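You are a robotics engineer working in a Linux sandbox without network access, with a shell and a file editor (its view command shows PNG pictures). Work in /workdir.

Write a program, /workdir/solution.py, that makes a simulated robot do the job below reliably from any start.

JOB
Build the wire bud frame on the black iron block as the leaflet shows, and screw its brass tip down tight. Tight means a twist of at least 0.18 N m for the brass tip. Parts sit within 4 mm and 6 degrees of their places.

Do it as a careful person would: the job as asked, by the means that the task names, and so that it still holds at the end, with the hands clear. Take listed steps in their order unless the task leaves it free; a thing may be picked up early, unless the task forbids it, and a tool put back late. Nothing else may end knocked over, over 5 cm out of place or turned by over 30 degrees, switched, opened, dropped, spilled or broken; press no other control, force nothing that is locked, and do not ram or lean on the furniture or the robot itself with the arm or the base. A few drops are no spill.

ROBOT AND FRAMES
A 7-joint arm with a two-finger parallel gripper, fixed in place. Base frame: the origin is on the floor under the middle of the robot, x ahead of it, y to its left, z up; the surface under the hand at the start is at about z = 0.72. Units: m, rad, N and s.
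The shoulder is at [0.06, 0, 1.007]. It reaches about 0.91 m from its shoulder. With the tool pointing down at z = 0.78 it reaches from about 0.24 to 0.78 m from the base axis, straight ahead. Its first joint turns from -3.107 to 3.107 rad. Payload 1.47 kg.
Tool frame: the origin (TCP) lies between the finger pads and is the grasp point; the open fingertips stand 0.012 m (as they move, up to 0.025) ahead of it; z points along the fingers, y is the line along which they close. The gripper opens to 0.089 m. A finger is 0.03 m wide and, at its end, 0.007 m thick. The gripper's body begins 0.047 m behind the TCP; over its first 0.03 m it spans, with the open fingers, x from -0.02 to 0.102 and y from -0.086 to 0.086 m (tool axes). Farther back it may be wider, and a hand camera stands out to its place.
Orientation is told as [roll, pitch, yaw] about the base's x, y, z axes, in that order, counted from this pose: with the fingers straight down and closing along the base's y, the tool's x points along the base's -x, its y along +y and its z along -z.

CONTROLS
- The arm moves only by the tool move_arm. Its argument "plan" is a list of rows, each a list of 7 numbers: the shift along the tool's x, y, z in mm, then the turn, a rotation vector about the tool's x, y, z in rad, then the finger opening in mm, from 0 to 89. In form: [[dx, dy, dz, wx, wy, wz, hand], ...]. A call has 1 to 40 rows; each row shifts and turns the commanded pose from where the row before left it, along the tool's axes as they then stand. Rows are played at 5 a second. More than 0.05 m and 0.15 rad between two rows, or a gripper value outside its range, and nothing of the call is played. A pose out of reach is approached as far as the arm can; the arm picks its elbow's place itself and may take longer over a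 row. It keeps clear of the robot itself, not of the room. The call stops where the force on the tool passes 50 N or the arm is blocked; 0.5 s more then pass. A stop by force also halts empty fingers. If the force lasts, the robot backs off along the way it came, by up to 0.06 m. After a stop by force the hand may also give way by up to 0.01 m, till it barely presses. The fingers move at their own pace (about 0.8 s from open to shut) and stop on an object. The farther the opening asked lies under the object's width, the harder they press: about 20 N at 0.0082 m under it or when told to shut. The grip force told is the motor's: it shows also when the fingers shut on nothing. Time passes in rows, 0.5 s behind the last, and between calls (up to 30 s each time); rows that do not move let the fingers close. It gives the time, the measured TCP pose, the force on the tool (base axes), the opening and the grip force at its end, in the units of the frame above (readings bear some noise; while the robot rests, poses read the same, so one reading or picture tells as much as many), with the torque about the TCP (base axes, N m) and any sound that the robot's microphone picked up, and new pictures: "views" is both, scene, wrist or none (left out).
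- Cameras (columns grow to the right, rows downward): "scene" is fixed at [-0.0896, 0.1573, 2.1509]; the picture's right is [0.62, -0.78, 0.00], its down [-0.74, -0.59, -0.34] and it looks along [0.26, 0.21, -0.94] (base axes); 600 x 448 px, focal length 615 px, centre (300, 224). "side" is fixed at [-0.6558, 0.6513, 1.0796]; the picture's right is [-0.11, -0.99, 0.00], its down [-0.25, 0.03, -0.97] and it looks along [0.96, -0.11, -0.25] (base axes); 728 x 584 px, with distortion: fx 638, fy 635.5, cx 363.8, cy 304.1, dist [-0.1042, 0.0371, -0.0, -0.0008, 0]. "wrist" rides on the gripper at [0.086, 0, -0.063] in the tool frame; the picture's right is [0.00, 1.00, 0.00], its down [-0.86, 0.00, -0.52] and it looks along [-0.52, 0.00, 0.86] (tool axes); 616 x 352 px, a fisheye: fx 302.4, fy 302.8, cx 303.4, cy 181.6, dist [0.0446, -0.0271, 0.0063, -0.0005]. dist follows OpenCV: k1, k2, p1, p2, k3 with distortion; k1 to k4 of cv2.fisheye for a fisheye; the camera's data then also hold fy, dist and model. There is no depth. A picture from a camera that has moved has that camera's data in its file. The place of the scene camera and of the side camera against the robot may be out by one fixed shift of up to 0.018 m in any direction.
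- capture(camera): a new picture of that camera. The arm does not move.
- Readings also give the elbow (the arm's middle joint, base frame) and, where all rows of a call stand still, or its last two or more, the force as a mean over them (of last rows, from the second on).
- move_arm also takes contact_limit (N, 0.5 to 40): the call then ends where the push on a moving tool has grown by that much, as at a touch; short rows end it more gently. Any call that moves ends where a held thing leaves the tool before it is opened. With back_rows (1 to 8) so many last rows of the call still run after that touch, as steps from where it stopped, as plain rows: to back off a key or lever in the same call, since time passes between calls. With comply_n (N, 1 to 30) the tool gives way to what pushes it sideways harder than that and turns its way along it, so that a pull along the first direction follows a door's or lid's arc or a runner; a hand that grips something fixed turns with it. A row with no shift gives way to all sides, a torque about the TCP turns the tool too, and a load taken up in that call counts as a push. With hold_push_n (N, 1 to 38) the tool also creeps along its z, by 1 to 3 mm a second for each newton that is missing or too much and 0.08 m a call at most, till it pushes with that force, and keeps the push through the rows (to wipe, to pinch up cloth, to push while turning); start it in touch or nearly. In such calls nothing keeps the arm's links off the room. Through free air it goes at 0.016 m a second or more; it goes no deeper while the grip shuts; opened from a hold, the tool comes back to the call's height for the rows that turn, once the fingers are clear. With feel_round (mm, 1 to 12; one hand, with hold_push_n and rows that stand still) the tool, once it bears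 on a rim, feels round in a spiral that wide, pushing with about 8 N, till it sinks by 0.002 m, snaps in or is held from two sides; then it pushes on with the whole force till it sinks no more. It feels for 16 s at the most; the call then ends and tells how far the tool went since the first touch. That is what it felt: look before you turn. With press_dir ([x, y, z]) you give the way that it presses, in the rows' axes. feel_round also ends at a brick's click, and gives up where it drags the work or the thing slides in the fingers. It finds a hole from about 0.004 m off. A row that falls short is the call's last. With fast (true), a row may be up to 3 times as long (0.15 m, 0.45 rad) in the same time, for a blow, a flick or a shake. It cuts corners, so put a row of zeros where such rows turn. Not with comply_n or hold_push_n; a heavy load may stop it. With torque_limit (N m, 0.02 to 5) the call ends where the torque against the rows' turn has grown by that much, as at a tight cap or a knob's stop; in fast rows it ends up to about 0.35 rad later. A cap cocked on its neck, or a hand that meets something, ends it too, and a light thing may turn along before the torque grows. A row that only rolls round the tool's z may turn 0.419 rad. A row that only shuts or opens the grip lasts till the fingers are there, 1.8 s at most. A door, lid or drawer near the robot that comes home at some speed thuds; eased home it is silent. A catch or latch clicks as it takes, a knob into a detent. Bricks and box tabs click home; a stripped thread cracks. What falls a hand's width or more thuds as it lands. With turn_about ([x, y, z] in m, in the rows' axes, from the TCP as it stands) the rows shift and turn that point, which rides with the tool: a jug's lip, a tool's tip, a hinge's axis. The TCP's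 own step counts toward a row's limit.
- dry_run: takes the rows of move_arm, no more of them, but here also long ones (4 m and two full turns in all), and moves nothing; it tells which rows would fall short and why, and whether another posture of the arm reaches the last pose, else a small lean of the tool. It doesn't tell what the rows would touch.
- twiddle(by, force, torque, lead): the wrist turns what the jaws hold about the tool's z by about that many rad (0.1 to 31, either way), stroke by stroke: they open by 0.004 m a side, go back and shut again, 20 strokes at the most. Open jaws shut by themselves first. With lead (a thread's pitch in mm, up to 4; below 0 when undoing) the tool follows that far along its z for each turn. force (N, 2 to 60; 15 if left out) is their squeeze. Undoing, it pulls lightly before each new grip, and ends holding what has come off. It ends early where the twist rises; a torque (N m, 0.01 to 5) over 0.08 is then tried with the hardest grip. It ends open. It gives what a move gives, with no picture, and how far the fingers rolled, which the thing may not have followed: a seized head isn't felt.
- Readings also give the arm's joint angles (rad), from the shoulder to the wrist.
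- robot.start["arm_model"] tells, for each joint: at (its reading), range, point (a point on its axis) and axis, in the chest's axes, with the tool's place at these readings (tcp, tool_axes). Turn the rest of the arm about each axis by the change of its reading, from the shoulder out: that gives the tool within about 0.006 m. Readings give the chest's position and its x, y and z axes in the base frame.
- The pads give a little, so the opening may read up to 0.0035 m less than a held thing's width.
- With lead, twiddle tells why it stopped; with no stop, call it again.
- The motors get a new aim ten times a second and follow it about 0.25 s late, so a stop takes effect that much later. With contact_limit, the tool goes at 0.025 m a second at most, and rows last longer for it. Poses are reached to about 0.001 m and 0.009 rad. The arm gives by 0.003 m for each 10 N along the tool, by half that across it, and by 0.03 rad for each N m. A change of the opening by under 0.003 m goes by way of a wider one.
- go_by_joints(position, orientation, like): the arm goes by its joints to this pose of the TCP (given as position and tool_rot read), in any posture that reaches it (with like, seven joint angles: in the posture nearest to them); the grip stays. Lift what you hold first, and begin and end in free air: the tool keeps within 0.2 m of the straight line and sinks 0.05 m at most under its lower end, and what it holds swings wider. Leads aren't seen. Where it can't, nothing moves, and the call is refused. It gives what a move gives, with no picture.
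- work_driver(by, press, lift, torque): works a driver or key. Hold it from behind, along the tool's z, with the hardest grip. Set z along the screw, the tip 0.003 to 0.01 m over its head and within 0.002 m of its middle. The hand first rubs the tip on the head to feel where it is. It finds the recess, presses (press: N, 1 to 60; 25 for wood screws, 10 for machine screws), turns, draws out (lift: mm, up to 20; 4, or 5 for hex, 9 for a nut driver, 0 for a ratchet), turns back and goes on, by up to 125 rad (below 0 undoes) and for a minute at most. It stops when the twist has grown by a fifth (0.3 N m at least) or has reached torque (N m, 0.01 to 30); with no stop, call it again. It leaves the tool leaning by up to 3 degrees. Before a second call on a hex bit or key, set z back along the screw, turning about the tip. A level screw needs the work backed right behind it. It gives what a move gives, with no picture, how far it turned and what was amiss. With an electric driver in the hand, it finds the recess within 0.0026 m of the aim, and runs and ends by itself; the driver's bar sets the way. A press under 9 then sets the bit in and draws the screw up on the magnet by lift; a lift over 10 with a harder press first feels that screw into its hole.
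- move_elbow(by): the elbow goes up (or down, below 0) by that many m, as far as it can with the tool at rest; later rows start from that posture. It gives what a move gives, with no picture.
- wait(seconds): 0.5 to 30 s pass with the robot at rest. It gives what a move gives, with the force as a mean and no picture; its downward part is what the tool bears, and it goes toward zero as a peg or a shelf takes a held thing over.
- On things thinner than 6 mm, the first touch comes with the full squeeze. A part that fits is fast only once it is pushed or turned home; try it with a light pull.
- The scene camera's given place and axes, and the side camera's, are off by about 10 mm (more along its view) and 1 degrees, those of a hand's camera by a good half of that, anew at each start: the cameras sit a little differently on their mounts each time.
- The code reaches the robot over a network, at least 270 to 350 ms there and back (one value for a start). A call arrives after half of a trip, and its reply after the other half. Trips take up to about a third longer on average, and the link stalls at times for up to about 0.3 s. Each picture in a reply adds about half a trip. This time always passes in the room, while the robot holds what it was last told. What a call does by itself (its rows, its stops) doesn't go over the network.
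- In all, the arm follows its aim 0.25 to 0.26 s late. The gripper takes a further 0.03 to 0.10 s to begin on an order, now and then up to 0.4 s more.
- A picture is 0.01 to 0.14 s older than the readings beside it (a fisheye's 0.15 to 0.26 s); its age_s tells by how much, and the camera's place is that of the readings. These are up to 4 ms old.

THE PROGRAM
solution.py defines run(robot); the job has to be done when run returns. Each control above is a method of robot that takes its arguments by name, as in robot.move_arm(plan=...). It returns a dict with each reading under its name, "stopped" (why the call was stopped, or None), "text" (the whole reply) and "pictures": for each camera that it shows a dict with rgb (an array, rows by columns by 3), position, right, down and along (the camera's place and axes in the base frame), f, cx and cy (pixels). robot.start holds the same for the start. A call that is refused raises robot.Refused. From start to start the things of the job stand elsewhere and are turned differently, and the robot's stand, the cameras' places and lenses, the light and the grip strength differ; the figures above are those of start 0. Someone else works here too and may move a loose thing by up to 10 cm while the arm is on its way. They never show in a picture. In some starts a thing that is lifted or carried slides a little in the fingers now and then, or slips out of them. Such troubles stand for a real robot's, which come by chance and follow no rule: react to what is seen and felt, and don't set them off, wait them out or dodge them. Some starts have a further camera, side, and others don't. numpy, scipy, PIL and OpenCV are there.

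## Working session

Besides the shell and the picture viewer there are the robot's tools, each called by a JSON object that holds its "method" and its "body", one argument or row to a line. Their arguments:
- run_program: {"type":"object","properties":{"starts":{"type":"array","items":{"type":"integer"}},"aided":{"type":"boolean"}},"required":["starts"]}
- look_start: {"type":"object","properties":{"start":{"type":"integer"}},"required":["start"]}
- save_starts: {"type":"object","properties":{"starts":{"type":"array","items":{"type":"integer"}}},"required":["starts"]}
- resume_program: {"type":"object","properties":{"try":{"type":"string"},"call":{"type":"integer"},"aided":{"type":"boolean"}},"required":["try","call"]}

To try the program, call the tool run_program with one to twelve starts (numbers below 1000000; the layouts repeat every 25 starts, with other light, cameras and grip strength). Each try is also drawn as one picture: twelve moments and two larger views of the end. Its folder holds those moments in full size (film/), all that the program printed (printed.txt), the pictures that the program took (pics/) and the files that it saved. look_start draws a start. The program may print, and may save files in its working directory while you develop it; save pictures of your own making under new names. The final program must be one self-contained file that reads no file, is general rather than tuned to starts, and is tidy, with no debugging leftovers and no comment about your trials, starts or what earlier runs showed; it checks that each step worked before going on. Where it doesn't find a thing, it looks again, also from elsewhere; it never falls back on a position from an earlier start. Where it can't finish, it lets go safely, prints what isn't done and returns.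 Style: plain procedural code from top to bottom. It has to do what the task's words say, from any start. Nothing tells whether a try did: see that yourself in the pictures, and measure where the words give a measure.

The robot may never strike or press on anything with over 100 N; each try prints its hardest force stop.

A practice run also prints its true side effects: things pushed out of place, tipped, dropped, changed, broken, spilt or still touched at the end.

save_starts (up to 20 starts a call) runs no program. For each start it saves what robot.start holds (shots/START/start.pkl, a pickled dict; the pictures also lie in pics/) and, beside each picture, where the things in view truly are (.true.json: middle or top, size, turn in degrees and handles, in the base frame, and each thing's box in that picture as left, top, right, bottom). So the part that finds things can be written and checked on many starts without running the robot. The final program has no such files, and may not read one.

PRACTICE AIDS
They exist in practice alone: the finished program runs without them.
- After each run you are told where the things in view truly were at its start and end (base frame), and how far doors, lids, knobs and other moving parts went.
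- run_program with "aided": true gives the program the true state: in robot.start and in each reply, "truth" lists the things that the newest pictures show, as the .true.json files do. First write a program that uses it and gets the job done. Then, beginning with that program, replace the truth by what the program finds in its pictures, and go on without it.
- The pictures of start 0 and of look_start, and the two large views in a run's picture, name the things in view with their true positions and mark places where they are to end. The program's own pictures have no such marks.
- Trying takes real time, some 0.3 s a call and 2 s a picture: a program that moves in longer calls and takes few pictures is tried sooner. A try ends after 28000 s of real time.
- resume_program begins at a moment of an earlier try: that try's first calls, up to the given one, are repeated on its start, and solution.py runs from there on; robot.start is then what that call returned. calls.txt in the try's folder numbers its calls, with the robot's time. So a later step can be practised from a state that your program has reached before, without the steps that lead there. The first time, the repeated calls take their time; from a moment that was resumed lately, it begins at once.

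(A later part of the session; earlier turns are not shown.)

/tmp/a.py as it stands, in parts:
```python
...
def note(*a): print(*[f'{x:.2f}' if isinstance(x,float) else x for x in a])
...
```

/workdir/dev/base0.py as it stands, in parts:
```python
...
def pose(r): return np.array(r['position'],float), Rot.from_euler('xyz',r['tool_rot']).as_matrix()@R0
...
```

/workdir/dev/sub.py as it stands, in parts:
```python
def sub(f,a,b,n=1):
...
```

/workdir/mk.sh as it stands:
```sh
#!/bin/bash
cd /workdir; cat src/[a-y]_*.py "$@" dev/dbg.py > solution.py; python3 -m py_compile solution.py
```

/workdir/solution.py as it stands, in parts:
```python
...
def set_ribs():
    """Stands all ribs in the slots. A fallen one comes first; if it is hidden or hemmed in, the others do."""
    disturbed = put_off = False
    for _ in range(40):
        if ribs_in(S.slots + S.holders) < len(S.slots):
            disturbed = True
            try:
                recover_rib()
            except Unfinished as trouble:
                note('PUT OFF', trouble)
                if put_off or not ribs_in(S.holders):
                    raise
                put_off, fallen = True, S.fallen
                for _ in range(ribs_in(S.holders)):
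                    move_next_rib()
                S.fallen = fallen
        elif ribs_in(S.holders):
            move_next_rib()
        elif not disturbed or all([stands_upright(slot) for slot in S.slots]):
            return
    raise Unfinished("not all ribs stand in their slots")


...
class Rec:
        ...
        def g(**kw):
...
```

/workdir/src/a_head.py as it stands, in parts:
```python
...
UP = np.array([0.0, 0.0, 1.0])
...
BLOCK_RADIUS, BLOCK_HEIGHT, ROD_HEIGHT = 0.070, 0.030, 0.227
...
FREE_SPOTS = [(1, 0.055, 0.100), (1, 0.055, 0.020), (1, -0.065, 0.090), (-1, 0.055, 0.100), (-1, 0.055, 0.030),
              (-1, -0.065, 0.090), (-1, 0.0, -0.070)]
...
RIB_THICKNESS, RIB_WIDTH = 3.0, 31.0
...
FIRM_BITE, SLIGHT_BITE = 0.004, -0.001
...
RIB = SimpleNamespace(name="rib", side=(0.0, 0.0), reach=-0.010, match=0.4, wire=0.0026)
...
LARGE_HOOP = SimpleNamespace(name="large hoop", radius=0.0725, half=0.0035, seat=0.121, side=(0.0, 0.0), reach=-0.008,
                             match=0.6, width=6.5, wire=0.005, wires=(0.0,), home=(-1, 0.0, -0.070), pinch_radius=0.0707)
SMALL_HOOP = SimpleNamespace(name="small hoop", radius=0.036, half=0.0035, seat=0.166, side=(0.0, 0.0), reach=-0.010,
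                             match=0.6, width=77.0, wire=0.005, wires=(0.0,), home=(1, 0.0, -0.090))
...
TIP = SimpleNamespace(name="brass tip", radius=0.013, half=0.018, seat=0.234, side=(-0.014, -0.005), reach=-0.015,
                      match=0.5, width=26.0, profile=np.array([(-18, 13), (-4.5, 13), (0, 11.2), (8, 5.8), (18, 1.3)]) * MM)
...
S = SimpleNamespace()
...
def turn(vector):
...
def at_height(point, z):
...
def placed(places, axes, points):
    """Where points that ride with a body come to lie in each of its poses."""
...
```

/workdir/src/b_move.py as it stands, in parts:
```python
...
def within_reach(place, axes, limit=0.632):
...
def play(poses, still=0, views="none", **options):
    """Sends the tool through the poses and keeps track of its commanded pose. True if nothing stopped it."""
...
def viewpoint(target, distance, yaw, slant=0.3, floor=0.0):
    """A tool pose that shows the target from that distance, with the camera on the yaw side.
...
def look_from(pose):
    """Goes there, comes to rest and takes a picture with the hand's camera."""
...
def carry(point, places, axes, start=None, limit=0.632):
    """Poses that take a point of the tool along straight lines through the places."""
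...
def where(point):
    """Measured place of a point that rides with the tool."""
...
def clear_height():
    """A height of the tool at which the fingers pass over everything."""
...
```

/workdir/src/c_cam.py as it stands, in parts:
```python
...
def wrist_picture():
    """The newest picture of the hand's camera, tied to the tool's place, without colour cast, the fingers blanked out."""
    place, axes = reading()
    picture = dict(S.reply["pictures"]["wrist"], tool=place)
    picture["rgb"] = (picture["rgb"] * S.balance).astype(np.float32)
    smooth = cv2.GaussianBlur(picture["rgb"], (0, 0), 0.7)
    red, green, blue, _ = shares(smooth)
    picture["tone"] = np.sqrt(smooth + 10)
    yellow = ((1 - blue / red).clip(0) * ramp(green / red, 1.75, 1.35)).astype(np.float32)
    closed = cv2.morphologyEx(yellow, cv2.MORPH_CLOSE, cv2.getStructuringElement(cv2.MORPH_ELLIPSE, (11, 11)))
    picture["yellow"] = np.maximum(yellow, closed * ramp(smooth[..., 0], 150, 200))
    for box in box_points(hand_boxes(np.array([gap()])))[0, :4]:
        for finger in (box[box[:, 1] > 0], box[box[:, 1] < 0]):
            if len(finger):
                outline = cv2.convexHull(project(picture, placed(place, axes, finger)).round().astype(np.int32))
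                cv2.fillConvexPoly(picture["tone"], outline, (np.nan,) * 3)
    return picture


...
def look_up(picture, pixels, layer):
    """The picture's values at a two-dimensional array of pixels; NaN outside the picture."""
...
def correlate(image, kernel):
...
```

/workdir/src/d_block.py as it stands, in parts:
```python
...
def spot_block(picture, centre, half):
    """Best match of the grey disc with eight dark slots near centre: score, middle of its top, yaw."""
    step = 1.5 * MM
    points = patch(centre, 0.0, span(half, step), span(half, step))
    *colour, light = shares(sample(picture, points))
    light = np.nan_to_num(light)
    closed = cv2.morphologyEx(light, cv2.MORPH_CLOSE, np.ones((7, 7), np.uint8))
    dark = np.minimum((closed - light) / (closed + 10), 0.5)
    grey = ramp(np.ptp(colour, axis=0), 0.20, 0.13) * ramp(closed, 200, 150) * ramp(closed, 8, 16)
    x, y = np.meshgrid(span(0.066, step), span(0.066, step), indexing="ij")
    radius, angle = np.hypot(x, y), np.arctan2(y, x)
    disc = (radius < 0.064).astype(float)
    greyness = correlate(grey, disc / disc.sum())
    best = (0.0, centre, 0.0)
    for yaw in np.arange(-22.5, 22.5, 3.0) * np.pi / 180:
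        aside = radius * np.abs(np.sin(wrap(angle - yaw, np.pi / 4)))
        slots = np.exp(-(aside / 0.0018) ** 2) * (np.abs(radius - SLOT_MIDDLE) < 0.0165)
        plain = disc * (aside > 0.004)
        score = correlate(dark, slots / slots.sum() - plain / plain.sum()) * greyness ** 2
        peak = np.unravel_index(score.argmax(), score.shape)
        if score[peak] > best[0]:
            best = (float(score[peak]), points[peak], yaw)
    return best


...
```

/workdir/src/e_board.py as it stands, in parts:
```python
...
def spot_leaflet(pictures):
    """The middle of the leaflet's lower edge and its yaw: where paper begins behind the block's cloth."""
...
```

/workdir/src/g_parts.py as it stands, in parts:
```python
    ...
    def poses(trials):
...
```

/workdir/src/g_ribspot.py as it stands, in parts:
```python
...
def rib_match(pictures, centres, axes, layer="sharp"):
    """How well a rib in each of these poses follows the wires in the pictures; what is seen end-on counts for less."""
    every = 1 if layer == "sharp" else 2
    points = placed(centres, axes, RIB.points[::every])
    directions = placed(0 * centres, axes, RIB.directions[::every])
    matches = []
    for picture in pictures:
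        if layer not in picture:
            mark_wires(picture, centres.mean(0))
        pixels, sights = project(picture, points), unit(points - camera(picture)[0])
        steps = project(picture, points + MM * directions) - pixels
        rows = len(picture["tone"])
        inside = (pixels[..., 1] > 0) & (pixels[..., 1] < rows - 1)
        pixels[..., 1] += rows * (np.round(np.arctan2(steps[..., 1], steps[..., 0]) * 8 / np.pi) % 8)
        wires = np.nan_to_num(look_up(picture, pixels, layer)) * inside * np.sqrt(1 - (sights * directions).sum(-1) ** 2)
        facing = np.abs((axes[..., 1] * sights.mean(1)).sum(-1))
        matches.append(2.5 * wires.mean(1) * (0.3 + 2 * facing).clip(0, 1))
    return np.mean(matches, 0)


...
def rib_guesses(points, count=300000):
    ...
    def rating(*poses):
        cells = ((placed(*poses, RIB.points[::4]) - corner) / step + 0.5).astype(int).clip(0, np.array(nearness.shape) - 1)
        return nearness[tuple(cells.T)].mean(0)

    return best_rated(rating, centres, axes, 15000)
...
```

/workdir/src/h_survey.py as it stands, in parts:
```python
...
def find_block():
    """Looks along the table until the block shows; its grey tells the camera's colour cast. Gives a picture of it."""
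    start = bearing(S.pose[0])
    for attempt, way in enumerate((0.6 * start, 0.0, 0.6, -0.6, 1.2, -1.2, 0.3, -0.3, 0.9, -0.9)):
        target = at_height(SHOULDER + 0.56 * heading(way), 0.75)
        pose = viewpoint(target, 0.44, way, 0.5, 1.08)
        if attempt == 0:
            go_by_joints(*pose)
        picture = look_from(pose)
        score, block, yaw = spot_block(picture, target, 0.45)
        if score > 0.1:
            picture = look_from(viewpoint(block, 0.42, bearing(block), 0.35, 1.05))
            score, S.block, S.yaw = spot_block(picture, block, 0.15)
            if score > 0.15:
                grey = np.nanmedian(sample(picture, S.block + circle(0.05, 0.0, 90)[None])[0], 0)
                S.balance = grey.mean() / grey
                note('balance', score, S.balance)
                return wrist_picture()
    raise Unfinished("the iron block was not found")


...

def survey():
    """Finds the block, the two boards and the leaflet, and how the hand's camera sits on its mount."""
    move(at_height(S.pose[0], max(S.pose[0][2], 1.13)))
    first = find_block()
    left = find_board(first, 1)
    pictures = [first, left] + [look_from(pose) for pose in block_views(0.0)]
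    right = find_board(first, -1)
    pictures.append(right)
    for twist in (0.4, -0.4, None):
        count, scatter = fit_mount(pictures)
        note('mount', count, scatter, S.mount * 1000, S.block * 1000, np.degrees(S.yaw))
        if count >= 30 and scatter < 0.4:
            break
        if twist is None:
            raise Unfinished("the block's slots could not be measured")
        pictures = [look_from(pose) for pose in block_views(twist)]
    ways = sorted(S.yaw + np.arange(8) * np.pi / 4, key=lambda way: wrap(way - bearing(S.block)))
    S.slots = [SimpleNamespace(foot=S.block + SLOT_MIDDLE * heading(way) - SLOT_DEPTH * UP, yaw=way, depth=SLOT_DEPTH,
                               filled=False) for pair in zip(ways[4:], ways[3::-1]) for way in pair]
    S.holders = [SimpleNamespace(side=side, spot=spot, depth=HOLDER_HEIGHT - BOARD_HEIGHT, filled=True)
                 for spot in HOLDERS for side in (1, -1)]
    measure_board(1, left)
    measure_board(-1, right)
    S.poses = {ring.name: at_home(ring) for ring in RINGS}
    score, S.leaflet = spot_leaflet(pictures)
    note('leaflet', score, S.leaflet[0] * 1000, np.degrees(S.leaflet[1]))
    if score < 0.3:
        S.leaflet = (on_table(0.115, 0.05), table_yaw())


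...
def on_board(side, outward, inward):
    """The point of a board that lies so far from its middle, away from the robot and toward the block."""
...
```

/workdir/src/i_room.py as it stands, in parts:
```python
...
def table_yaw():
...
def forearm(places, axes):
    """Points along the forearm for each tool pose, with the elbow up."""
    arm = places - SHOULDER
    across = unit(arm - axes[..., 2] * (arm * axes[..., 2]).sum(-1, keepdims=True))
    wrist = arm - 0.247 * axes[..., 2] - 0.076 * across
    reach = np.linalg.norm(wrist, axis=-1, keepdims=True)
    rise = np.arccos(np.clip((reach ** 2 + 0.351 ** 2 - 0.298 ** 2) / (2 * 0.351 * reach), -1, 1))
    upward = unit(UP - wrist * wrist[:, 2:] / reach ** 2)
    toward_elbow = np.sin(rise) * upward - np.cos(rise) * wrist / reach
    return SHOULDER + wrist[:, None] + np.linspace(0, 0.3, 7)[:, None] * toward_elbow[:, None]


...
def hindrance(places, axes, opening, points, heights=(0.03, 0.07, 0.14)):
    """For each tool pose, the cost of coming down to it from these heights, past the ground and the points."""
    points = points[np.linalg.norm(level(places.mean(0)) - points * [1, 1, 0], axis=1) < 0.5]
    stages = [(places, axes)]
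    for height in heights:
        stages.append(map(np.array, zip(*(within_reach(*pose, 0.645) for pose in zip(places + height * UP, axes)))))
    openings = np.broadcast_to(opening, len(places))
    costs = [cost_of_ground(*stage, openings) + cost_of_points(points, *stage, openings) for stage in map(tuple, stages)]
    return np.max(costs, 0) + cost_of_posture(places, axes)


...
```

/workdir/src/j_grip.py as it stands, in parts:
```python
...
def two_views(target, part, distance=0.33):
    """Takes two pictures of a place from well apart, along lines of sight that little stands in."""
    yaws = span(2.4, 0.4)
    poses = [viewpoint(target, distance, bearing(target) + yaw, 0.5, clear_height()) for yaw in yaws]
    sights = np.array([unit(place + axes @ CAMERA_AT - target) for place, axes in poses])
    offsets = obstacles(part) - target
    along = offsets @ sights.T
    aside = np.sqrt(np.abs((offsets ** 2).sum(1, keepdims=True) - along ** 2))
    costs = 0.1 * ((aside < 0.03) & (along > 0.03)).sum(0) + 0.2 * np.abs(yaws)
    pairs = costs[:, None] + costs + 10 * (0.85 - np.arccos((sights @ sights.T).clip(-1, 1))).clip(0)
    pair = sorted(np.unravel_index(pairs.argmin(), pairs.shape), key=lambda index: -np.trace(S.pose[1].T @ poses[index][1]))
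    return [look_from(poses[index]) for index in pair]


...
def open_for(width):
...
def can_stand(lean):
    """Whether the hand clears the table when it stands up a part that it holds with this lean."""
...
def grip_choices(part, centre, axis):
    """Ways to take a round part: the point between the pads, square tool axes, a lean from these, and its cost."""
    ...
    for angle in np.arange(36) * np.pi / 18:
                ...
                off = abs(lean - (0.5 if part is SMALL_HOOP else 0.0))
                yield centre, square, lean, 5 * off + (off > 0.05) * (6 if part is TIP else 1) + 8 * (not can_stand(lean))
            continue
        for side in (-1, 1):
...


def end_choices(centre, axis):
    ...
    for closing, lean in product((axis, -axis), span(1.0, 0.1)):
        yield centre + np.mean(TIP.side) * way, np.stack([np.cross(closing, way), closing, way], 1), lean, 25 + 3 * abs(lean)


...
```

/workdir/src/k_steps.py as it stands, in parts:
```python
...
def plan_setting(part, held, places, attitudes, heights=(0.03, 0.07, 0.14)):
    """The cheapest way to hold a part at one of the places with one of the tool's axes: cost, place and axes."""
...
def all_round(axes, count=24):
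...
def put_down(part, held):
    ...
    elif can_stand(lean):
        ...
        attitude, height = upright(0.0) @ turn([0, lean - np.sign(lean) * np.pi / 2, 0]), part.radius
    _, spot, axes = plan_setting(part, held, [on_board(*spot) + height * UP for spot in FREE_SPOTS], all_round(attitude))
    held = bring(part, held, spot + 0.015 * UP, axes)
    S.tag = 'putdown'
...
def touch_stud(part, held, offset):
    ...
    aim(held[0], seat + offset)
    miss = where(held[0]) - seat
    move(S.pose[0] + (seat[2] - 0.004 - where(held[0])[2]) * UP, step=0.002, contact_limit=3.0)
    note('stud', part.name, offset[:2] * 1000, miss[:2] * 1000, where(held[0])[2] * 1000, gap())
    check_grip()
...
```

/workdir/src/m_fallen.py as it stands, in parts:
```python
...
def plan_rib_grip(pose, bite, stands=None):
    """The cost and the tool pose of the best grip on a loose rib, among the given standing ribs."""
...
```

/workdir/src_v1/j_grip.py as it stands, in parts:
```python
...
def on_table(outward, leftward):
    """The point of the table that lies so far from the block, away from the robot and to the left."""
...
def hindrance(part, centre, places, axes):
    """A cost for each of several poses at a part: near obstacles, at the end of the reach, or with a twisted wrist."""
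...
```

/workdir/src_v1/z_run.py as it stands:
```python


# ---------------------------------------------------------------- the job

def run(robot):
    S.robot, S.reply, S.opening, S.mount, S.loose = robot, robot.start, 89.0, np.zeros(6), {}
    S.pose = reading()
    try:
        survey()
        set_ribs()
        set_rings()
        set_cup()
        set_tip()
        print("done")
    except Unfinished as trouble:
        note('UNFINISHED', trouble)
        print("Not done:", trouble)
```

```bash
cd /workdir && cat src/m_fallen.py src/z_run.py
```

```text
# ---------------------------------------------------------------- a fallen rib

def find_rib():
    """Looks for the loose rib where it fell, then all along the table, and notes its pose. Gives the pictures."""
    last, finds = S.poses.pop(RIB.name, None), []
    fall = at_height(S.fallen + 0.06 * heading(table_yaw()), table_height() + 0.03)
    places = sorted((on_table(0.04, leftward) + 0.03 * UP for leftward in span(0.36, 0.18)),
                    key=lambda place: np.linalg.norm(place - fall))
    for attempt, place in enumerate([None] * bool(last) + [fall, fall] + places):
        score, pose, pictures = RIB.match, last, []
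        if place is not None:
            S.tag = 'ribsearch'
            yaws = bearing(place) + np.array([2.0, 0.7, -0.7, -2.0]) + 0.5 * (attempt % 2)
            pictures = [look_from(viewpoint(place, 0.36, yaw, 0.55, clear_height())) for yaw in yaws]
            score, pose = spot_rib(pictures, place, 0.26)
            note('ribsearch', score, pose[0] * 1000, pose[1][:, 1])
        if score > 0.6 * RIB.match:
            S.tag = 'ribstereo'
            pictures += two_views(pose[0], RIB, 0.3)
            score, pose = fit_rib(pictures, rough_rib(pictures, pose)[1])
            note('ribstereo', score, pose[0] * 1000, pose[1][:, 1], pose[1][:, 2])
            again = any(np.linalg.norm(placed(*pose, RIB.points) - other, axis=1).max() < 0.006 for other in finds)
            if score > RIB.match * (0.7 if again else 1.0):
                S.poses[RIB.name], S.fallen = pose, pose[0]
                return pictures
            finds.append(placed(*pose, RIB.points))
    raise Unfinished("a rib has fallen and was not found")


def rib_choices(pose, width, bite=FIRM_BITE):
    """Ways to take a loose rib by its edges or by its faces, like grip_choices; those cost less that can stand it up.

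    The fingers have to reach well past round wires, while the foot's square edges hold at once.
    """
    way = -np.sign(pose[1][2, 1]) * pose[1][:, 1] if abs(pose[1][2, 1]) < 0.995 else -UP
    asides = [0.0] if bite == FIRM_BITE else span(0.003, 0.003)
    for outward, upward, slant in RIB_HOLDS:
        point = pose[0] + pose[1] @ (RIB_FOOT + np.array([outward, 0, upward]) * MM)
        if width == RIB_THICKNESS:
            for angle, camera_side in product(span(np.pi, np.pi / 12), (0, np.pi)):
                square = pose[1] @ turn([0, angle, 0]) @ upright(camera_side)
                yield point, square, 0.0, 4 + 3 * abs(angle) + 25 * (abs(angle) > 0.9 or upward < 100)
        elif slant is not None:
            point += way * (SLIGHT_BITE if upward < 24 else bite)
            for camera_side, lean, aside in product((1, -1), span(0.6, 0.1), asides):
                across = unit(np.cross(way, camera_side * pose[1] @ [np.sin(slant), 0, np.cos(slant)]))
                awkward = bite == FIRM_BITE and (camera_side < 0 or upward < 100 or lean > 0.15)
                yield (point + aside * across, np.stack([np.cross(across, way), across, way], 1), lean,
                       10 * abs(lean) + 8 * abs(slant) + 20 * awkward)


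def plan_rib_grip(pose, bite, stands=None):
    """The cost and the tool pose of the best grip on a loose rib, among the given standing ribs."""
    ways = [(rib_choices(pose, width, bite), width) for width in (RIB_WIDTH, RIB_THICKNESS)]
    return best_way(RIB, ways, np.vstack([obstacles(RIB, stands), placed(*pose, RIB.points)]))


def held_by(tool, pose):
    """A part's pose in the axes of a tool pose."""
    return (pose[0] - tool[0]) @ tool[1], tool[1].T @ pose[1]


def tool_for(held, pose):
    """The tool pose that puts a held part into a pose."""
    axes = pose[1] @ held[1].T
    return pose[0] - axes @ held[0], axes


def in_the_way(grip, stand):
    """Whether a rib in a slot or a holder would hinder the hand on its way down to a pose."""
    places = grip[0] + np.arange(0.0, 0.25, 0.03)[:, None] * UP
    return cost_of_points(placed(*standing(stand), RIB.points), places, np.tile(grip[1], (len(places), 1, 1)),
                          np.full(len(places), open_for(S.width))).max() >= BLOCKED


def overlap(upper, lower):
    """Whether some of the upper points lie straight over the lower ones."""
    offsets = upper[:, None] - lower
    return bool(((np.linalg.norm(offsets[..., :2], axis=-1) < 0.007) & (offsets[..., 2] > -0.003)).any())


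def best_stand(held):
    """The slot or holder into which a rib so held is best put, with the others that have to be empty for it."""
    best = BLOCKED, None, []
    for stand in S.slots + S.holders:
        place, axes = tool_for(held, standing(stand))
        cost = hindrance(place[None], axes[None], S.width + 12, obstacles(RIB, []), (0.03, 0.07, 0.14, 0.2))[0]
        if cost < BLOCKED and stretch(*within_reach(place + 0.275 * UP, axes, 0.64)) < 0.645:
            empty = [other for other in S.slots + S.holders if other is stand or in_the_way((place, axes), other)]
            cost += 25 * sum(other.filled for other in empty) + 3 * (-axes[2, 2] < 0.5) * (abs(wrap(
                angle_of(axes[:, 2]) - bearing(place))) < 0.4)
            best = min(best, (cost, stand, empty), key=lambda plan: plan[0])
    note('stand', best[0], best[1] and best[1].foot * 1000, [other.filled for other in best[2]])
    return best[1:]


def make_room(stand, keep_empty):
    """Moves a standing rib to a slot or a holder that is not needed empty and is clear of the loose rib."""
    loose = placed(*S.poses[RIB.name], RIB.points)
    for target in S.slots + S.holders:
        if (not target.filled and not any(target is other for other in keep_empty)
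                and cKDTree(loose).query(placed(*standing(target), np.vstack([RIB.points, RIB_FOOT])))[0].min() > 0.03):
            fallen = S.fallen
            move_rib(stand, target)
            S.fallen = fallen
            return
    raise Unfinished("there is no room to stand a fallen rib up")


def over_everything(held):
    """A height of the tool at which the held rib clears the frame however it is turned."""
    return S.block[2] + 0.25 + np.linalg.norm(placed(*held, np.vstack([RIB.points, RIB_FOOT])), axis=1).max()


def see_held_rib(held):
    """Checks that the loose rib is still in the fingers, and measures in the newest picture how it sits there now.

    It counts as having stayed in its plane unless another pose fits clearly better. None if it is not seen there.
    """
    check_rib()
    if S.width == RIB_THICKNESS:
        return held
    place, axes = reading()
    pictures, pose = [wrist_picture()], (place + axes @ held[0], axes @ held[1])
    plane = fit_part(pictures, RIB, pose, [0.002, 0.0, 0.002], [0.0, 0.03, 0.0])
    free = fit_part(pictures, RIB, pose, [0.002, 0.001, 0.001], [0.03, 0.03, 0.03], (where(0.012 * UP), axes))
    score, (centre, turned) = plane if plane[0] > 0.85 * free[0] else free
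    note('heldrib', plane[0], free[0], (in_tool(centre) - held[0]) * 1000, np.degrees(turn_of(axes.T @ turned @ held[1].T)), gap())
    return (in_tool(centre), axes.T @ turned) if score > 0.22 else None


def back_off(height):
    """Lets the loose rib go, draws the fingers off it, and goes up to a height and back to the plain posture."""
    S.tag = 'backoff'
    fingers(S.width + 12, 3)
    move(S.pose[0] - 0.035 * S.pose[1][:, 2], step=0.012)
    play(carry(np.zeros(3), [at_height(S.pose[0], height)], S.pose[1]))
    plain = within_reach(S.pose[0], upright(bearing(S.pose[0])))
    play(arc(S.pose, plain))
    go_by_joints(*plain)


def rib_beds():
    """Poses in which a rib may be laid down, each with its cost and the holders that it needs empty."""
    for side, (_, yaw) in S.boards.items():
        for face in (-1, 1):
            flat = turn(UP * yaw) @ turn([0, np.pi / 2, 0]) @ turn(UP * face * np.pi / 2)
            for spot in RIB_PROPS:
                axes = turn(heading(yaw + np.pi / 2) * RIB_PROPPED_SLOPE) @ flat
                prop = at_height(on_board(side, *spot), table_height() + HOLDER_HEIGHT)
                yield 0.0, (prop - axes @ (RIB_FOOT + RIB_PROPPED_AT), axes), [h for h in S.holders if h.side == side]
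            for spot in RIB_BEDS:
                for way in (-1, 1):
                    yield 60.0, (on_board(side, *spot), turn(UP * way * np.pi / 2) @ flat), []


def best_bed(held, per_rib):
    """The tool pose for laying down a rib so held, and the holders to empty for it, at that cost for each filled one."""
    plans = []
    for cost, bed, holders in rib_beds():
        others = obstacles(RIB, S.slots if holders else None)
        lean = lean_and_roll(*tool_for(held, bed))[0]
        excess = max(0.0, np.linalg.norm(lean) - 0.7)
        centre, axes = swung(bed, bed[0], -unit(lean) * excess)
        points = placed(centre, axes, np.vstack([RIB.points, RIB_FOOT]))
        place, tool = tool_for(held, (centre + ((ground(points) - points[:, 2]).max() + 0.006) * UP, axes))
        place = place + max(0.0, 0.004 - lowest_gap(place[None], tool[None], S.width)[0]) * UP
        middle, square, _, _ = min(rib_choices(bed, RIB_WIDTH), key=lambda choice: choice[3])
        cost += (hindrance(place[None], tool[None], S.width + 12, others)[0] + 40 * excess
                 + min(30.0, hindrance((middle - 0.022 * square[:, 2])[None], square[None], open_for(RIB_WIDTH), others)[0])
                 + crowding(cKDTree(others[:, :2]).query(points[:, :2])[0].min() - 0.003, 0.02)
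                 + per_rib * sum(holder.filled for holder in holders))
        plans.append((cost, (place, tool), holders))
    note('bed', np.sort([plan[0] for plan in plans])[:4], min(plans, key=lambda plan: plan[0])[1][0] * 1000)
    return min(plans, key=lambda plan: plan[0])[1:]


def lay_rib_down(held):
    """Lays the held rib down as flat as the grip allows, to take it anew from there."""
    height = over_everything(held)
    play(carry(np.zeros(3), [at_height(S.pose[0], height)], S.pose[1]))
    check_rib()
    (place, axes), _ = best_bed(held, 10 * BLOCKED)
    S.tag = 'laydown'
    play(arc(S.pose, within_reach(at_height(place, height), axes)))
    play(carry(np.zeros(3), [place + 0.09 * UP], axes, limit=0.645))
    if play(carry(np.zeros(3), [place + 0.03 * UP], axes, limit=0.645), contact_limit=3.0):
        move(S.pose[0] - 0.036 * UP, step=0.003, contact_limit=3.0)
    S.poses[RIB.name], S.fallen = (where(held[0]), reading()[1] @ held[1]), where(held[0])
    back_off(clear_height() + 0.05)


def press_down(pose, force, still):
    """Moves the tool to a pose while it creeps up or down to keep a light downward push."""
    play(line(S.pose, pose, 0.002), still, hold_push_n=force, press_dir=(-UP @ S.pose[1]).tolist())
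    check_rib()


def slides_under(point, floor, way, steps, force):
    """Slides a point of the held rib along under a light push, a millimetre at a time. True if it drops under floor."""
    for _ in range(steps):
        note('slide', (where(point)[2] - floor) * 1000)
        if where(point)[2] >= floor:
            press_down((S.pose[0] + MM * way, S.pose[1]), force, 3)
    return where(point)[2] < floor


def slide_rib_in(held, stand):
    """Finds the slot with one corner of the foot of a rib that is held by its edges. True if the rib went in."""
    outward, aside = heading(stand.yaw), heading(stand.yaw + np.pi / 2)
    mouth = stand.foot + stand.depth * UP
    for twist, side in SLOT_SLIDES:
        held = see_held_rib(held) or held
        corner = held[0] + held[1] @ (RIB_FOOT + [0.015, 0.0, 0.0])
        axes = turn(UP * twist) @ tool_for(held, standing(stand))[1]
        start = mouth + 0.012 * outward + 0.006 * side * aside
        S.tag = 'slide'
        way = carry(corner, [at_height(start, where(corner)[2]), start + 0.01 * UP], turn(0.2 * aside) @ axes, limit=0.645)
        if not play(way, still=2):
            break
        touch_down(0.02, 1.5)
        press_down(S.pose, 2.0, 4)
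        top = max(where(corner)[2], mouth[2] - 0.002)
        note('top', twist, (where(corner) - mouth) @ standing(stand)[1] * 1000)
        if slides_under(corner, top - 1.5 * MM, -side * aside, 12, 2.0):
            slides_under(corner, top - 0.011, outward, 10, 3.0)
            press_down((where(corner) - axes @ corner, axes), 4.0, 12)
            note('sunk', (top - where(corner)[2]) * 1000, gap())
            if where(corner)[2] < top - 0.013:
                return True
        move(S.pose[0] + (top + 0.01 - where(corner)[2]) * UP, step=0.005, still=3, views="wrist")
    return False


def stand_rib_up(held):
    """Lifts the loose rib and stands it in a slot or a holder; where that cannot be done, lays it down anew."""
    height = over_everything(held)
    S.tag = 'riblift'
    poses = line(S.pose, within_reach(S.pose[0] + 0.03 * UP, S.pose[1], 0.645), 0.008)
    play(poses + carry(np.zeros(3), [at_height(S.pose[0], height)], S.pose[1], poses[-1], 0.645), still=3, views="wrist")
    seen = see_held_rib(held)
    held = seen or held
    stand, empty = best_stand(held)
    if seen and stand and not any(other.filled for other in empty):
        place, axes = tool_for(held, standing(stand))
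        foot = held[0] + held[1] @ RIB_FOOT
        S.tag = 'ribturn'
        poses = arc(S.pose, within_reach(at_height(SHOULDER + 0.48 * heading(bearing(place)), height), axes))
        poses += carry(foot, [at_height(stand.foot, S.block[2] + 0.25)], axes, poses[-1], 0.64)
        if play(poses, still=3, views="wrist") and (
                slide_rib_in(held, stand) if S.width == RIB_WIDTH else insert_rib(foot, axes, stand)):
            S.fallen = stand.foot
            back_off(height)
            measure_boards()
            stands_upright(stand)
            return
    lay_rib_down(held)


def drag_rib(grip):
    """Draws a rib that lies too flat to be lifted by its wires along the ground, to where its foot can be taken."""
    centre, axes = S.poses[RIB.name]
    points = placed(centre, axes, np.vstack([RIB.points, RIB_FOOT + circle(0.015, 0.0, 2)]))
    plans = []
    for shift in np.vstack([circle(distance, 0.0, 12)[1:] for distance in (0.025, 0.05, 0.08)]):
        swept = points + np.linspace(0.4, 1, 4)[:, None, None] * shift
        if (ground(swept, -0.002) < swept[..., 2] + 0.004).all() and shift @ heading(table_yaw()) > -0.03:
            cost = hindrance((grip[0] + shift + 0.004 * UP)[None], grip[1][None], RIB_WIDTH + 12, obstacles(RIB))[0]
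            plans.append((cost + plan_rib_grip((centre + shift, axes), FIRM_BITE, [])[0] + 100 * np.linalg.norm(shift), shift))
    cost, shift = min(plans, key=lambda plan: plan[0], default=(BLOCKED, None))
    note('drag', cost, shift, len(plans))
    if cost >= BLOCKED:
        raise Unfinished("a rib has fallen where the hand cannot take it")
    S.opening, S.width = open_for(RIB_WIDTH), RIB_WIDTH
    if close_on(grip, 0.0):
        S.tag = 'drag'
        move(S.pose[0] + shift, step=0.003, still=2, hold_push_n=1.5)
        S.poses[RIB.name] = centre + level(S.pose[0] - grip[0]), axes
        back_off(clear_height() + 0.05)


def measure_boards():
    """Looks at the boards again, which are light enough to be shifted by a grip on what lies on them."""
    rise()
    S.opening = 10.0
    for side in S.boards:
        measure_board(side)


def recover_rib():
    """Takes one step toward having the loose rib stand again: makes room for the hand, or drags or takes the rib."""
    measure_boards()
    find_small_parts()
    pictures = find_rib()
    pose = S.poses[RIB.name]
    for bite, stands in ((FIRM_BITE, None), (FIRM_BITE, []), (SLIGHT_BITE, None), (SLIGHT_BITE, [])):
        cost, grip = plan_rib_grip(pose, bite, stands)
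        if cost < BLOCKED:
            break
    else:
        raise Unfinished("a rib has fallen where the hand cannot take it")
    empty = [stand for stand in S.slots + S.holders if in_the_way(grip, stand)
             or overlap(placed(*standing(stand), RIB.points), placed(*pose, RIB.points))]
    if bite == FIRM_BITE:
        empty += best_stand(held_by(grip, pose))[1] or best_bed(held_by(grip, pose), 4.0)[1]
    for stand in empty:
        if stand.filled:
            note('make room', stand.foot * 1000)
            return make_room(stand, empty)
    grip = approach(RIB, pictures, lambda: plan_rib_grip(S.poses[RIB.name], bite))
    if grip and bite == SLIGHT_BITE:
        drag_rib(grip)
    elif grip and close_on(grip):
        held = held_by(grip if S.width == RIB_THICKNESS else reading(), S.poses.pop(RIB.name))
        try:
            stand_rib_up(held)
        except Lost:
            note('LOST loose', S.reply['position'])
            S.fallen = where(held[0])
            play(carry(np.zeros(3), [at_height(S.pose[0], over_everything(held))], S.pose[1]))
            back_off(S.pose[0][2])


# ---------------------------------------------------------------- the job

def find_small_parts():
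    """Makes sure that the places of the cup and the tip are known, so that the hand can keep clear of them."""
    for part in (CUP, TIP):
        if part.name not in S.poses:
            find_part(part)


def stand_clear():
    """Sets down whatever is still in the fingers, and takes the hand up and away from the work."""
    S.pose = reading()
    if gap() > S.opening + 1.0:
        move(S.pose[0] - 0.35 * UP, contact_limit=3.0)
        fingers(min(89.0, gap() + 12), 3)
    play(carry(np.zeros(3), [at_height(S.pose[0], max(S.pose[0][2], 1.13))], S.pose[1]))


def run(robot):
    S.robot, S.reply, S.opening = robot, robot.start, 89.0
    S.mount, S.balance = np.zeros(6), np.ones(3)
    S.boards, S.poses, S.missed = {}, {}, []
    S.pose = reading()
    shape_parts()
    remaining = ["ribs"] + [part.name for part in PARTS]
    try:
        survey()
        set_ribs()
        remaining.pop(0)
        find_small_parts()
        for part in PARTS:
            set_part(part)
            remaining.pop(0)
        print("The frame is built and its tip is tight.")
    except (Unfinished, robot.Refused) as trouble:
        note('UNFINISHED', trouble)
        print(f"Stopped: {trouble}. Not done: {', '.join(remaining)}.")
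    stand_clear()
```

```bash
cd /workdir && cp -r src src_v6 && cat dev/sub.py && cat dev/ev.sh dev/sc.sh && python3 -c "import pyflakes" ; python3 -c "import pycodestyle"; which flake8 pylint black ruff; ls runs | tail -5; du -sh runs
```

```text
def sub(f,a,b,n=1):
    s=open(f).read(); assert s.count(a)>=1,(f,a)
    assert n==0 or s.count(a)==n,(f,a,s.count(a))
    open(f,'w').write(s.replace(a,b))
def subdef(f,name,new):
    import re
    s=open(f).read(); m=re.search(r'^def '+name+r'\(.*?(?=^\n\n|\Z)',s,re.S|re.M); assert m,(f,name)
    open(f,'w').write(s[:m.start()]+new.lstrip('\n')+s[m.end():])
#!/bin/bash
cd /workdir; grep -E "LOST|PUT OFF|MISSED|UNFIN|Traceback|Error|make room|drag|hinge " runs/$1_*/notes.txt | sed "s/runs.$1_start//; s/.notes.txt//" | cut -c1-${2:-150}
#!/bin/bash
# lowest scores per kind of note
cd /workdir; F=$(for r in "$@"; do ls runs/${r}_*/notes.txt; done)
for k in stereo hover held onframe search; do for p in "woven band" "large hoop" "small hoop" "crown cup" "brass tip"; do
v=$(grep -h "] $k $p" $F | awk '{print $5}' | sort -n); [ -n "$v" ] && echo "$k $p: n=$(echo "$v"|wc -l) low $(echo "$v"|head -6|tr '\n' ' ') med $(echo "$v"|sed -n "$(( ($(echo "$v"|wc -l)+1)/2 ))p")"; done; done
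echo look $(grep -h "] look" $F | awk '{print $NF}' | sort -n | head -8)
echo prong $(grep -h "] prong" $F | awk '{print $NF}' | sort -n | head -8)
echo board $(grep -h "] board" $F | awk '{print $NF}' | sort -n | head -8)
echo mount $(grep -h "] mount" $F | awk '{print $3"/"$4}' | sort -n | head -12)
echo leaflet $(grep -h "] leaflet" $F | awk '{print $3}' | sort -n | head -8)
040_start209
040_start210
040_start211
040_start213
040_start215
2.3G	runsTraceback (most recent call last):
  File "<string>", line 1, in <module>
    import pyflakes
ModuleNotFoundError: No module named 'pyflakes'
Traceback (most recent call last):
  File "<string>", line 1, in <module>
    import pycodestyle
ModuleNotFoundError: No module named 'pycodestyle'
which: no flake8 in (/usr/local/sbin:/usr/local/bin:/usr/sbin:/usr/bin:/sbin:/bin)
which: no pylint in (/usr/local/sbin:/usr/local/bin:/usr/sbin:/usr/bin:/sbin:/bin)
which: no black in (/usr/local/sbin:/usr/local/bin:/usr/sbin:/usr/bin:/sbin:/bin)
which: no ruff in (/usr/local/sbin:/usr/local/bin:/usr/sbin:/usr/bin:/sbin:/bin)
```

```bash
cd /workdir && cat > dev/final.py <<'EOF'
"""Builds the final solution from src/: strips notes and tags, checks tidiness."""
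import ast, glob, re, sys, collections
out = sys.argv[1] if len(sys.argv) > 1 else 'solution.py'
text = '\n\n\n'.join(open(f).read().strip('\n') for f in sorted(glob.glob('src/[a-z]_*.py'))) + '\n'
tree = ast.parse(text); drop = set()
for node in ast.walk(tree):
    if isinstance(node, ast.Expr) and isinstance(node.value, ast.Call) and getattr(node.value.func, 'id', '') == 'note':
        drop |= set(range(node.lineno, node.end_lineno + 1))
    if isinstance(node, ast.Assign) and ast.unparse(node.targets[0]) == 'S.tag':
        drop |= set(range(node.lineno, node.end_lineno + 1))
text = ''.join(l for i, l in enumerate(text.splitlines(True), 1) if i not in drop)
text = text.replace("            except Unfinished as trouble:\n", "            except Unfinished:\n")
text = re.sub(r'\n{4,}', '\n\n\n', text)
tree = ast.parse(text)
open(out, 'w').write(text)
for i, l in enumerate(text.splitlines(), 1):
    if len(l) > 120: print('long', i, len(l), l.strip()[:70])
    if l != l.rstrip(): print('trailing', i)
loads = collections.Counter(n.id for n in ast.walk(tree) if isinstance(n, ast.Name) and isinstance(n.ctx, ast.Load))
top = set()
for n in tree.body:
    names = [n.name] if isinstance(n, (ast.FunctionDef, ast.ClassDef)) else [x.id for x in ast.walk(n) if isinstance(x, ast.Name) and isinstance(x.ctx, ast.Store)] if isinstance(n, ast.Assign) else [a.asname or a.name for a in n.names] if isinstance(n, (ast.Import, ast.ImportFrom)) else []
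    for x in names:
        top.add(x)
        if not loads[x]: print('unused', x)
import builtins
for f in tree.body:
    if isinstance(f, ast.FunctionDef):
        st = {x.id for x in ast.walk(f) if isinstance(x, ast.Name) and isinstance(x.ctx, ast.Store)} | {a.arg for a in ast.walk(f) if isinstance(a, ast.arg)} | {g.name for g in ast.walk(f) if isinstance(g, ast.FunctionDef) and g is not f} | {h.name for h in ast.walk(f) if isinstance(h, ast.ExceptHandler) and h.name}
        ld = {x.id for x in ast.walk(f) if isinstance(x, ast.Name) and isinstance(x.ctx, ast.Load)}
        for x in st - ld - {'_'}: print('unused local', f.name, x)
        for x in ld - st - top - set(dir(builtins)): print('undefined', f.name, x)
        funcs = {g.name for g in tree.body if isinstance(g, ast.FunctionDef)}
        for x in st & funcs: print('shadows', f.name, x)
print(len(text.splitlines()), 'lines')
EOF
python3 dev/final.py /tmp/final.py
```

```text
long 77 121 match=0.6, width=6.5, wire=0.005, wires=(0.0,), home=(-1, 0.0, -0.070)
long 83 124 match=0.5, width=26.0, profile=np.array([(-18, 13), (-4.5, 13), (0, 11
long 442 122 """The newest picture of the hand's camera, tied to the tool's place, 
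long 924 121 wires = np.nan_to_num(look_up(picture, pixels, layer)) * inside * np.s
long 978 123 cells = ((placed(*poses, RIB.points[::4]) - corner) / step + 0.5).asty
long 1231 121 costs = [cost_of_ground(*stage, openings) + cost_of_points(points, *st
long 1278 124 pair = sorted(np.unravel_index(pairs.argmin(), pairs.shape), key=lambd
long 1356 122 yield centre, square, lean, 5 * off + (off > 0.05) * (6 if part is TIP
long 1370 125 yield centre + np.mean(TIP.side) * way, np.stack([np.cross(closing, wa
long 1624 121 _, spot, axes = plan_setting(part, held, [on_board(*spot) + height * U
long 2122 121 """The tool pose for laying down a rib so held, and the holders to emp
long 2134 124 + min(30.0, hindrance((middle - 0.022 * square[:, 2])[None], square[No
long 2178 123 way = carry(corner, [at_height(start, where(corner)[2]), start + 0.01 
long 2197 121 play(poses + carry(np.zeros(3), [at_height(S.pose[0], height)], S.pose
long 2225 127 plans.append((cost + plan_rib_grip((centre + shift, axes), FIRM_BITE, 
unused run
shadows spot_block greyness
unused local find_block yaw
shadows forearm rise
unused local touch_stud miss
2312 lines
```

```bash
cd /workdir && cat > /tmp/e.py <<'EOF'
exec(open('dev/sub.py').read())
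sub('src/a_head.py', """                             match=0.6, width=6.5, wire=0.005, wires=(0.0,), home=(-1, 0.0, -0.070), pinch_radius=0.0707)""",
"""                             match=0.6, width=6.5, wire=0.005, wires=(0.0,), home=(-1, 0.0, -0.070),
                             pinch_radius=0.0707)""")
sub('src/a_head.py', """                      match=0.5, width=26.0, profile=np.array(""", """                      match=0.5, width=26.0,
                      profile=np.array(""")
sub('src/c_cam.py', '''"""The newest picture of the hand's camera, tied to the tool's place, without colour cast, the fingers blanked out."""''',
 '''"""The newest picture of the hand's camera, with the tool's place, no colour cast and the fingers blanked out."""''')
sub('src/g_ribspot.py', """        wires = np.nan_to_num(look_up(picture, pixels, layer)) * inside * np.sqrt(1 - (sights * directions).sum(-1) ** 2)
""", """        sideways = np.sqrt(1 - (sights * directions).sum(-1) ** 2)
        wires = np.nan_to_num(look_up(picture, pixels, layer)) * inside * sideways
""")
sub('src/g_ribspot.py', """        cells = ((placed(*poses, RIB.points[::4]) - corner) / step + 0.5).astype(int).clip(0, np.array(nearness.shape) - 1)
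        return nearness[tuple(cells.T)].mean(0)
""", """        cells = ((placed(*poses, RIB.points[::4]) - corner) / step + 0.5).astype(int)
        return nearness[tuple(cells.clip(0, np.array(nearness.shape) - 1).T)].mean(0)
""")
sub('src/i_room.py', """        stages.append(map(np.array, zip(*(within_reach(*pose, 0.645) for pose in zip(places + height * UP, axes)))))
""", """        raised = [within_reach(*pose, 0.645) for pose in zip(places + height * UP, axes)]
        stages.append([np.array(column) for column in zip(*raised)])
""")
sub('src/i_room.py', "for stage in map(tuple, stages)]", "for stage in stages]")
sub('src/i_room.py', "    rise = np.arccos(", "    slope = np.arccos(")
sub('src/i_room.py', "np.sin(rise) * upward - np.cos(rise)", "np.sin(slope) * upward - np.cos(slope)")
sub('src/d_block.py', "    greyness = correlate(grey, disc / disc.sum())", "    grey_share = correlate(grey, disc / disc.sum())")
sub('src/d_block.py', "* greyness ** 2", "* grey_share ** 2")
sub('src/j_grip.py', """    pair = sorted(np.unravel_index(pairs.argmin(), pairs.shape), key=lambda index: -np.trace(S.pose[1].T @ poses[index][1]))
    return [look_from(poses[index]) for index in pair]
""", """    pair = [poses[index] for index in np.unravel_index(pairs.argmin(), pairs.shape)]
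    return [look_from(pose) for pose in sorted(pair, key=lambda pose: -np.trace(S.pose[1].T @ pose[1]))]
""")
sub('src/j_grip.py', """                yield centre, square, lean, 5 * off + (off > 0.05) * (6 if part is TIP else 1) + 8 * (not can_stand(lean))
""", """                awkward = (off > 0.05) * (6 if part is TIP else 1) + 8 * (not can_stand(lean))
                yield centre, square, lean, 5 * off + awkward
""")
sub('src/j_grip.py', """        yield centre + np.mean(TIP.side) * way, np.stack([np.cross(closing, way), closing, way], 1), lean, 25 + 3 * abs(lean)
""", """        square = np.stack([np.cross(closing, way), closing, way], 1)
        yield centre + np.mean(TIP.side) * way, square, lean, 25 + 3 * abs(lean)
""")
sub('src/k_steps.py', """    _, spot, axes = plan_setting(part, held, [on_board(*spot) + height * UP for spot in FREE_SPOTS], all_round(attitude))
""", """    spots = [on_board(*spot) + height * UP for spot in FREE_SPOTS]
    _, spot, axes = plan_setting(part, held, spots, all_round(attitude))
""")
sub('src/k_steps.py', """    miss = where(held[0]) - seat
""", "")
sub('src/k_steps.py', "offset[:2] * 1000, miss[:2] * 1000, ", "offset[:2] * 1000, ")
sub('src/m_fallen.py', '''"""The tool pose for laying down a rib so held, and the holders to empty for it, at that cost for each filled one."""''',
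 '''"""The tool pose for laying down a rib so held, and the holders to empty for it; a filled one costs per_rib."""''')
sub('src/m_fallen.py', """        cost += (hindrance(place[None], tool[None], S.width + 12, others)[0] + 40 * excess
                 + min(30.0, hindrance((middle - 0.022 * square[:, 2])[None], square[None], open_for(RIB_WIDTH), others)[0])
""", """        retaking = hindrance((middle - 0.022 * square[:, 2])[None], square[None], open_for(RIB_WIDTH), others)[0]
        cost += (hindrance(place[None], tool[None], S.width + 12, others)[0] + 40 * excess + min(30.0, retaking)
""")
sub('src/m_fallen.py', """        way = carry(corner, [at_height(start, where(corner)[2]), start + 0.01 * UP], turn(0.2 * aside) @ axes, limit=0.645)
        if not play(way, still=2):
""", """        way = [at_height(start, where(corner)[2]), start + 0.01 * UP]
        if not play(carry(corner, way, turn(0.2 * aside) @ axes, limit=0.645), still=2):
""")
sub('src/m_fallen.py', """    play(poses + carry(np.zeros(3), [at_height(S.pose[0], height)], S.pose[1], poses[-1], 0.645), still=3, views="wrist")
""", """    poses += carry(np.zeros(3), [at_height(S.pose[0], height)], S.pose[1], poses[-1], 0.645)
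    play(poses, still=3, views="wrist")
""")
sub('src/m_fallen.py', """            plans.append((cost + plan_rib_grip((centre + shift, axes), FIRM_BITE, [])[0] + 100 * np.linalg.norm(shift), shift))
""", """            cost += plan_rib_grip((centre + shift, axes), FIRM_BITE, [])[0] + 100 * np.linalg.norm(shift)
            plans.append((cost, shift))
""")
sub('src/h_survey.py', "        score, block, yaw = spot_block(picture, target, 0.45)", "        score, block, _ = spot_block(picture, target, 0.45)")
sub('src/h_survey.py', """    score, S.leaflet = spot_leaflet(pictures)
    note('leaflet', score, S.leaflet[0] * 1000, np.degrees(S.leaflet[1]))
    if score < 0.3:
        S.leaflet = (on_table(0.115, 0.05), table_yaw())
""", """    find_leaflet(pictures)
""")
sub('src/h_survey.py', """def survey():
""", '''def find_leaflet(pictures):
    """Notes where the leaflet stands, to keep clear of it; in doubt, all that lies behind the block is kept clear."""
    for twist in (0.0, 0.8, -0.8):
        score, S.leaflet = spot_leaflet(pictures)
        note('leaflet', score, S.leaflet[0] * 1000, np.degrees(S.leaflet[1]))
        if score > 0.3:
            return
        pictures = [look_from(viewpoint(on_table(0.1, 0.0), 0.44, table_yaw() + twist, 0.3, clear_height()))]
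    S.leaflet = on_table(BLOCK_RADIUS + 0.045, 0.0), table_yaw()


def survey():
''')
EOF
python3 /tmp/e.py && python3 dev/final.py /tmp/final.py && ./dev/sc.sh 034 035 037 | tail -1
```

```text
unused run
2328 lines
leaflet 0.50669503 0.7474842 0.7586303 0.7618697 0.76390445 0.79257333 0.81519634 0.8186342
```

```bash
cd /workdir && cat > /tmp/e.py <<'EOF'
exec(open('dev/sub.py').read())
sub('src/z_run.py', "except (Unfinished, robot.Refused) as trouble:", "except (Unfinished, robot.Refused, ValueError) as trouble:")
EOF
python3 /tmp/e.py && python3 dev/final.py && grep -n "note(\|S.tag\|truth\|open(" solution.py; tail -25 solution.py; cp solution.py dev/final_a.py
```

```text
unused run
2328 lines
    if gap() > S.opening + 1.0:
        move(S.pose[0] - 0.35 * UP, contact_limit=3.0)
        fingers(min(89.0, gap() + 12), 3)
    play(carry(np.zeros(3), [at_height(S.pose[0], max(S.pose[0][2], 1.13))], S.pose[1]))


def run(robot):
    S.robot, S.reply, S.opening = robot, robot.start, 89.0
    S.mount, S.balance = np.zeros(6), np.ones(3)
    S.boards, S.poses, S.missed = {}, {}, []
    S.pose = reading()
    shape_parts()
    remaining = ["ribs"] + [part.name for part in PARTS]
    try:
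        survey()
        set_ribs()
        remaining.pop(0)
        find_small_parts()
        for part in PARTS:
            set_part(part)
            remaining.pop(0)
        print("The frame is built and its tip is tight.")
    except (Unfinished, robot.Refused, ValueError) as trouble:
        print(f"Stopped: {trouble}. Not done: {', '.join(remaining)}.")
    stand_clear()
```

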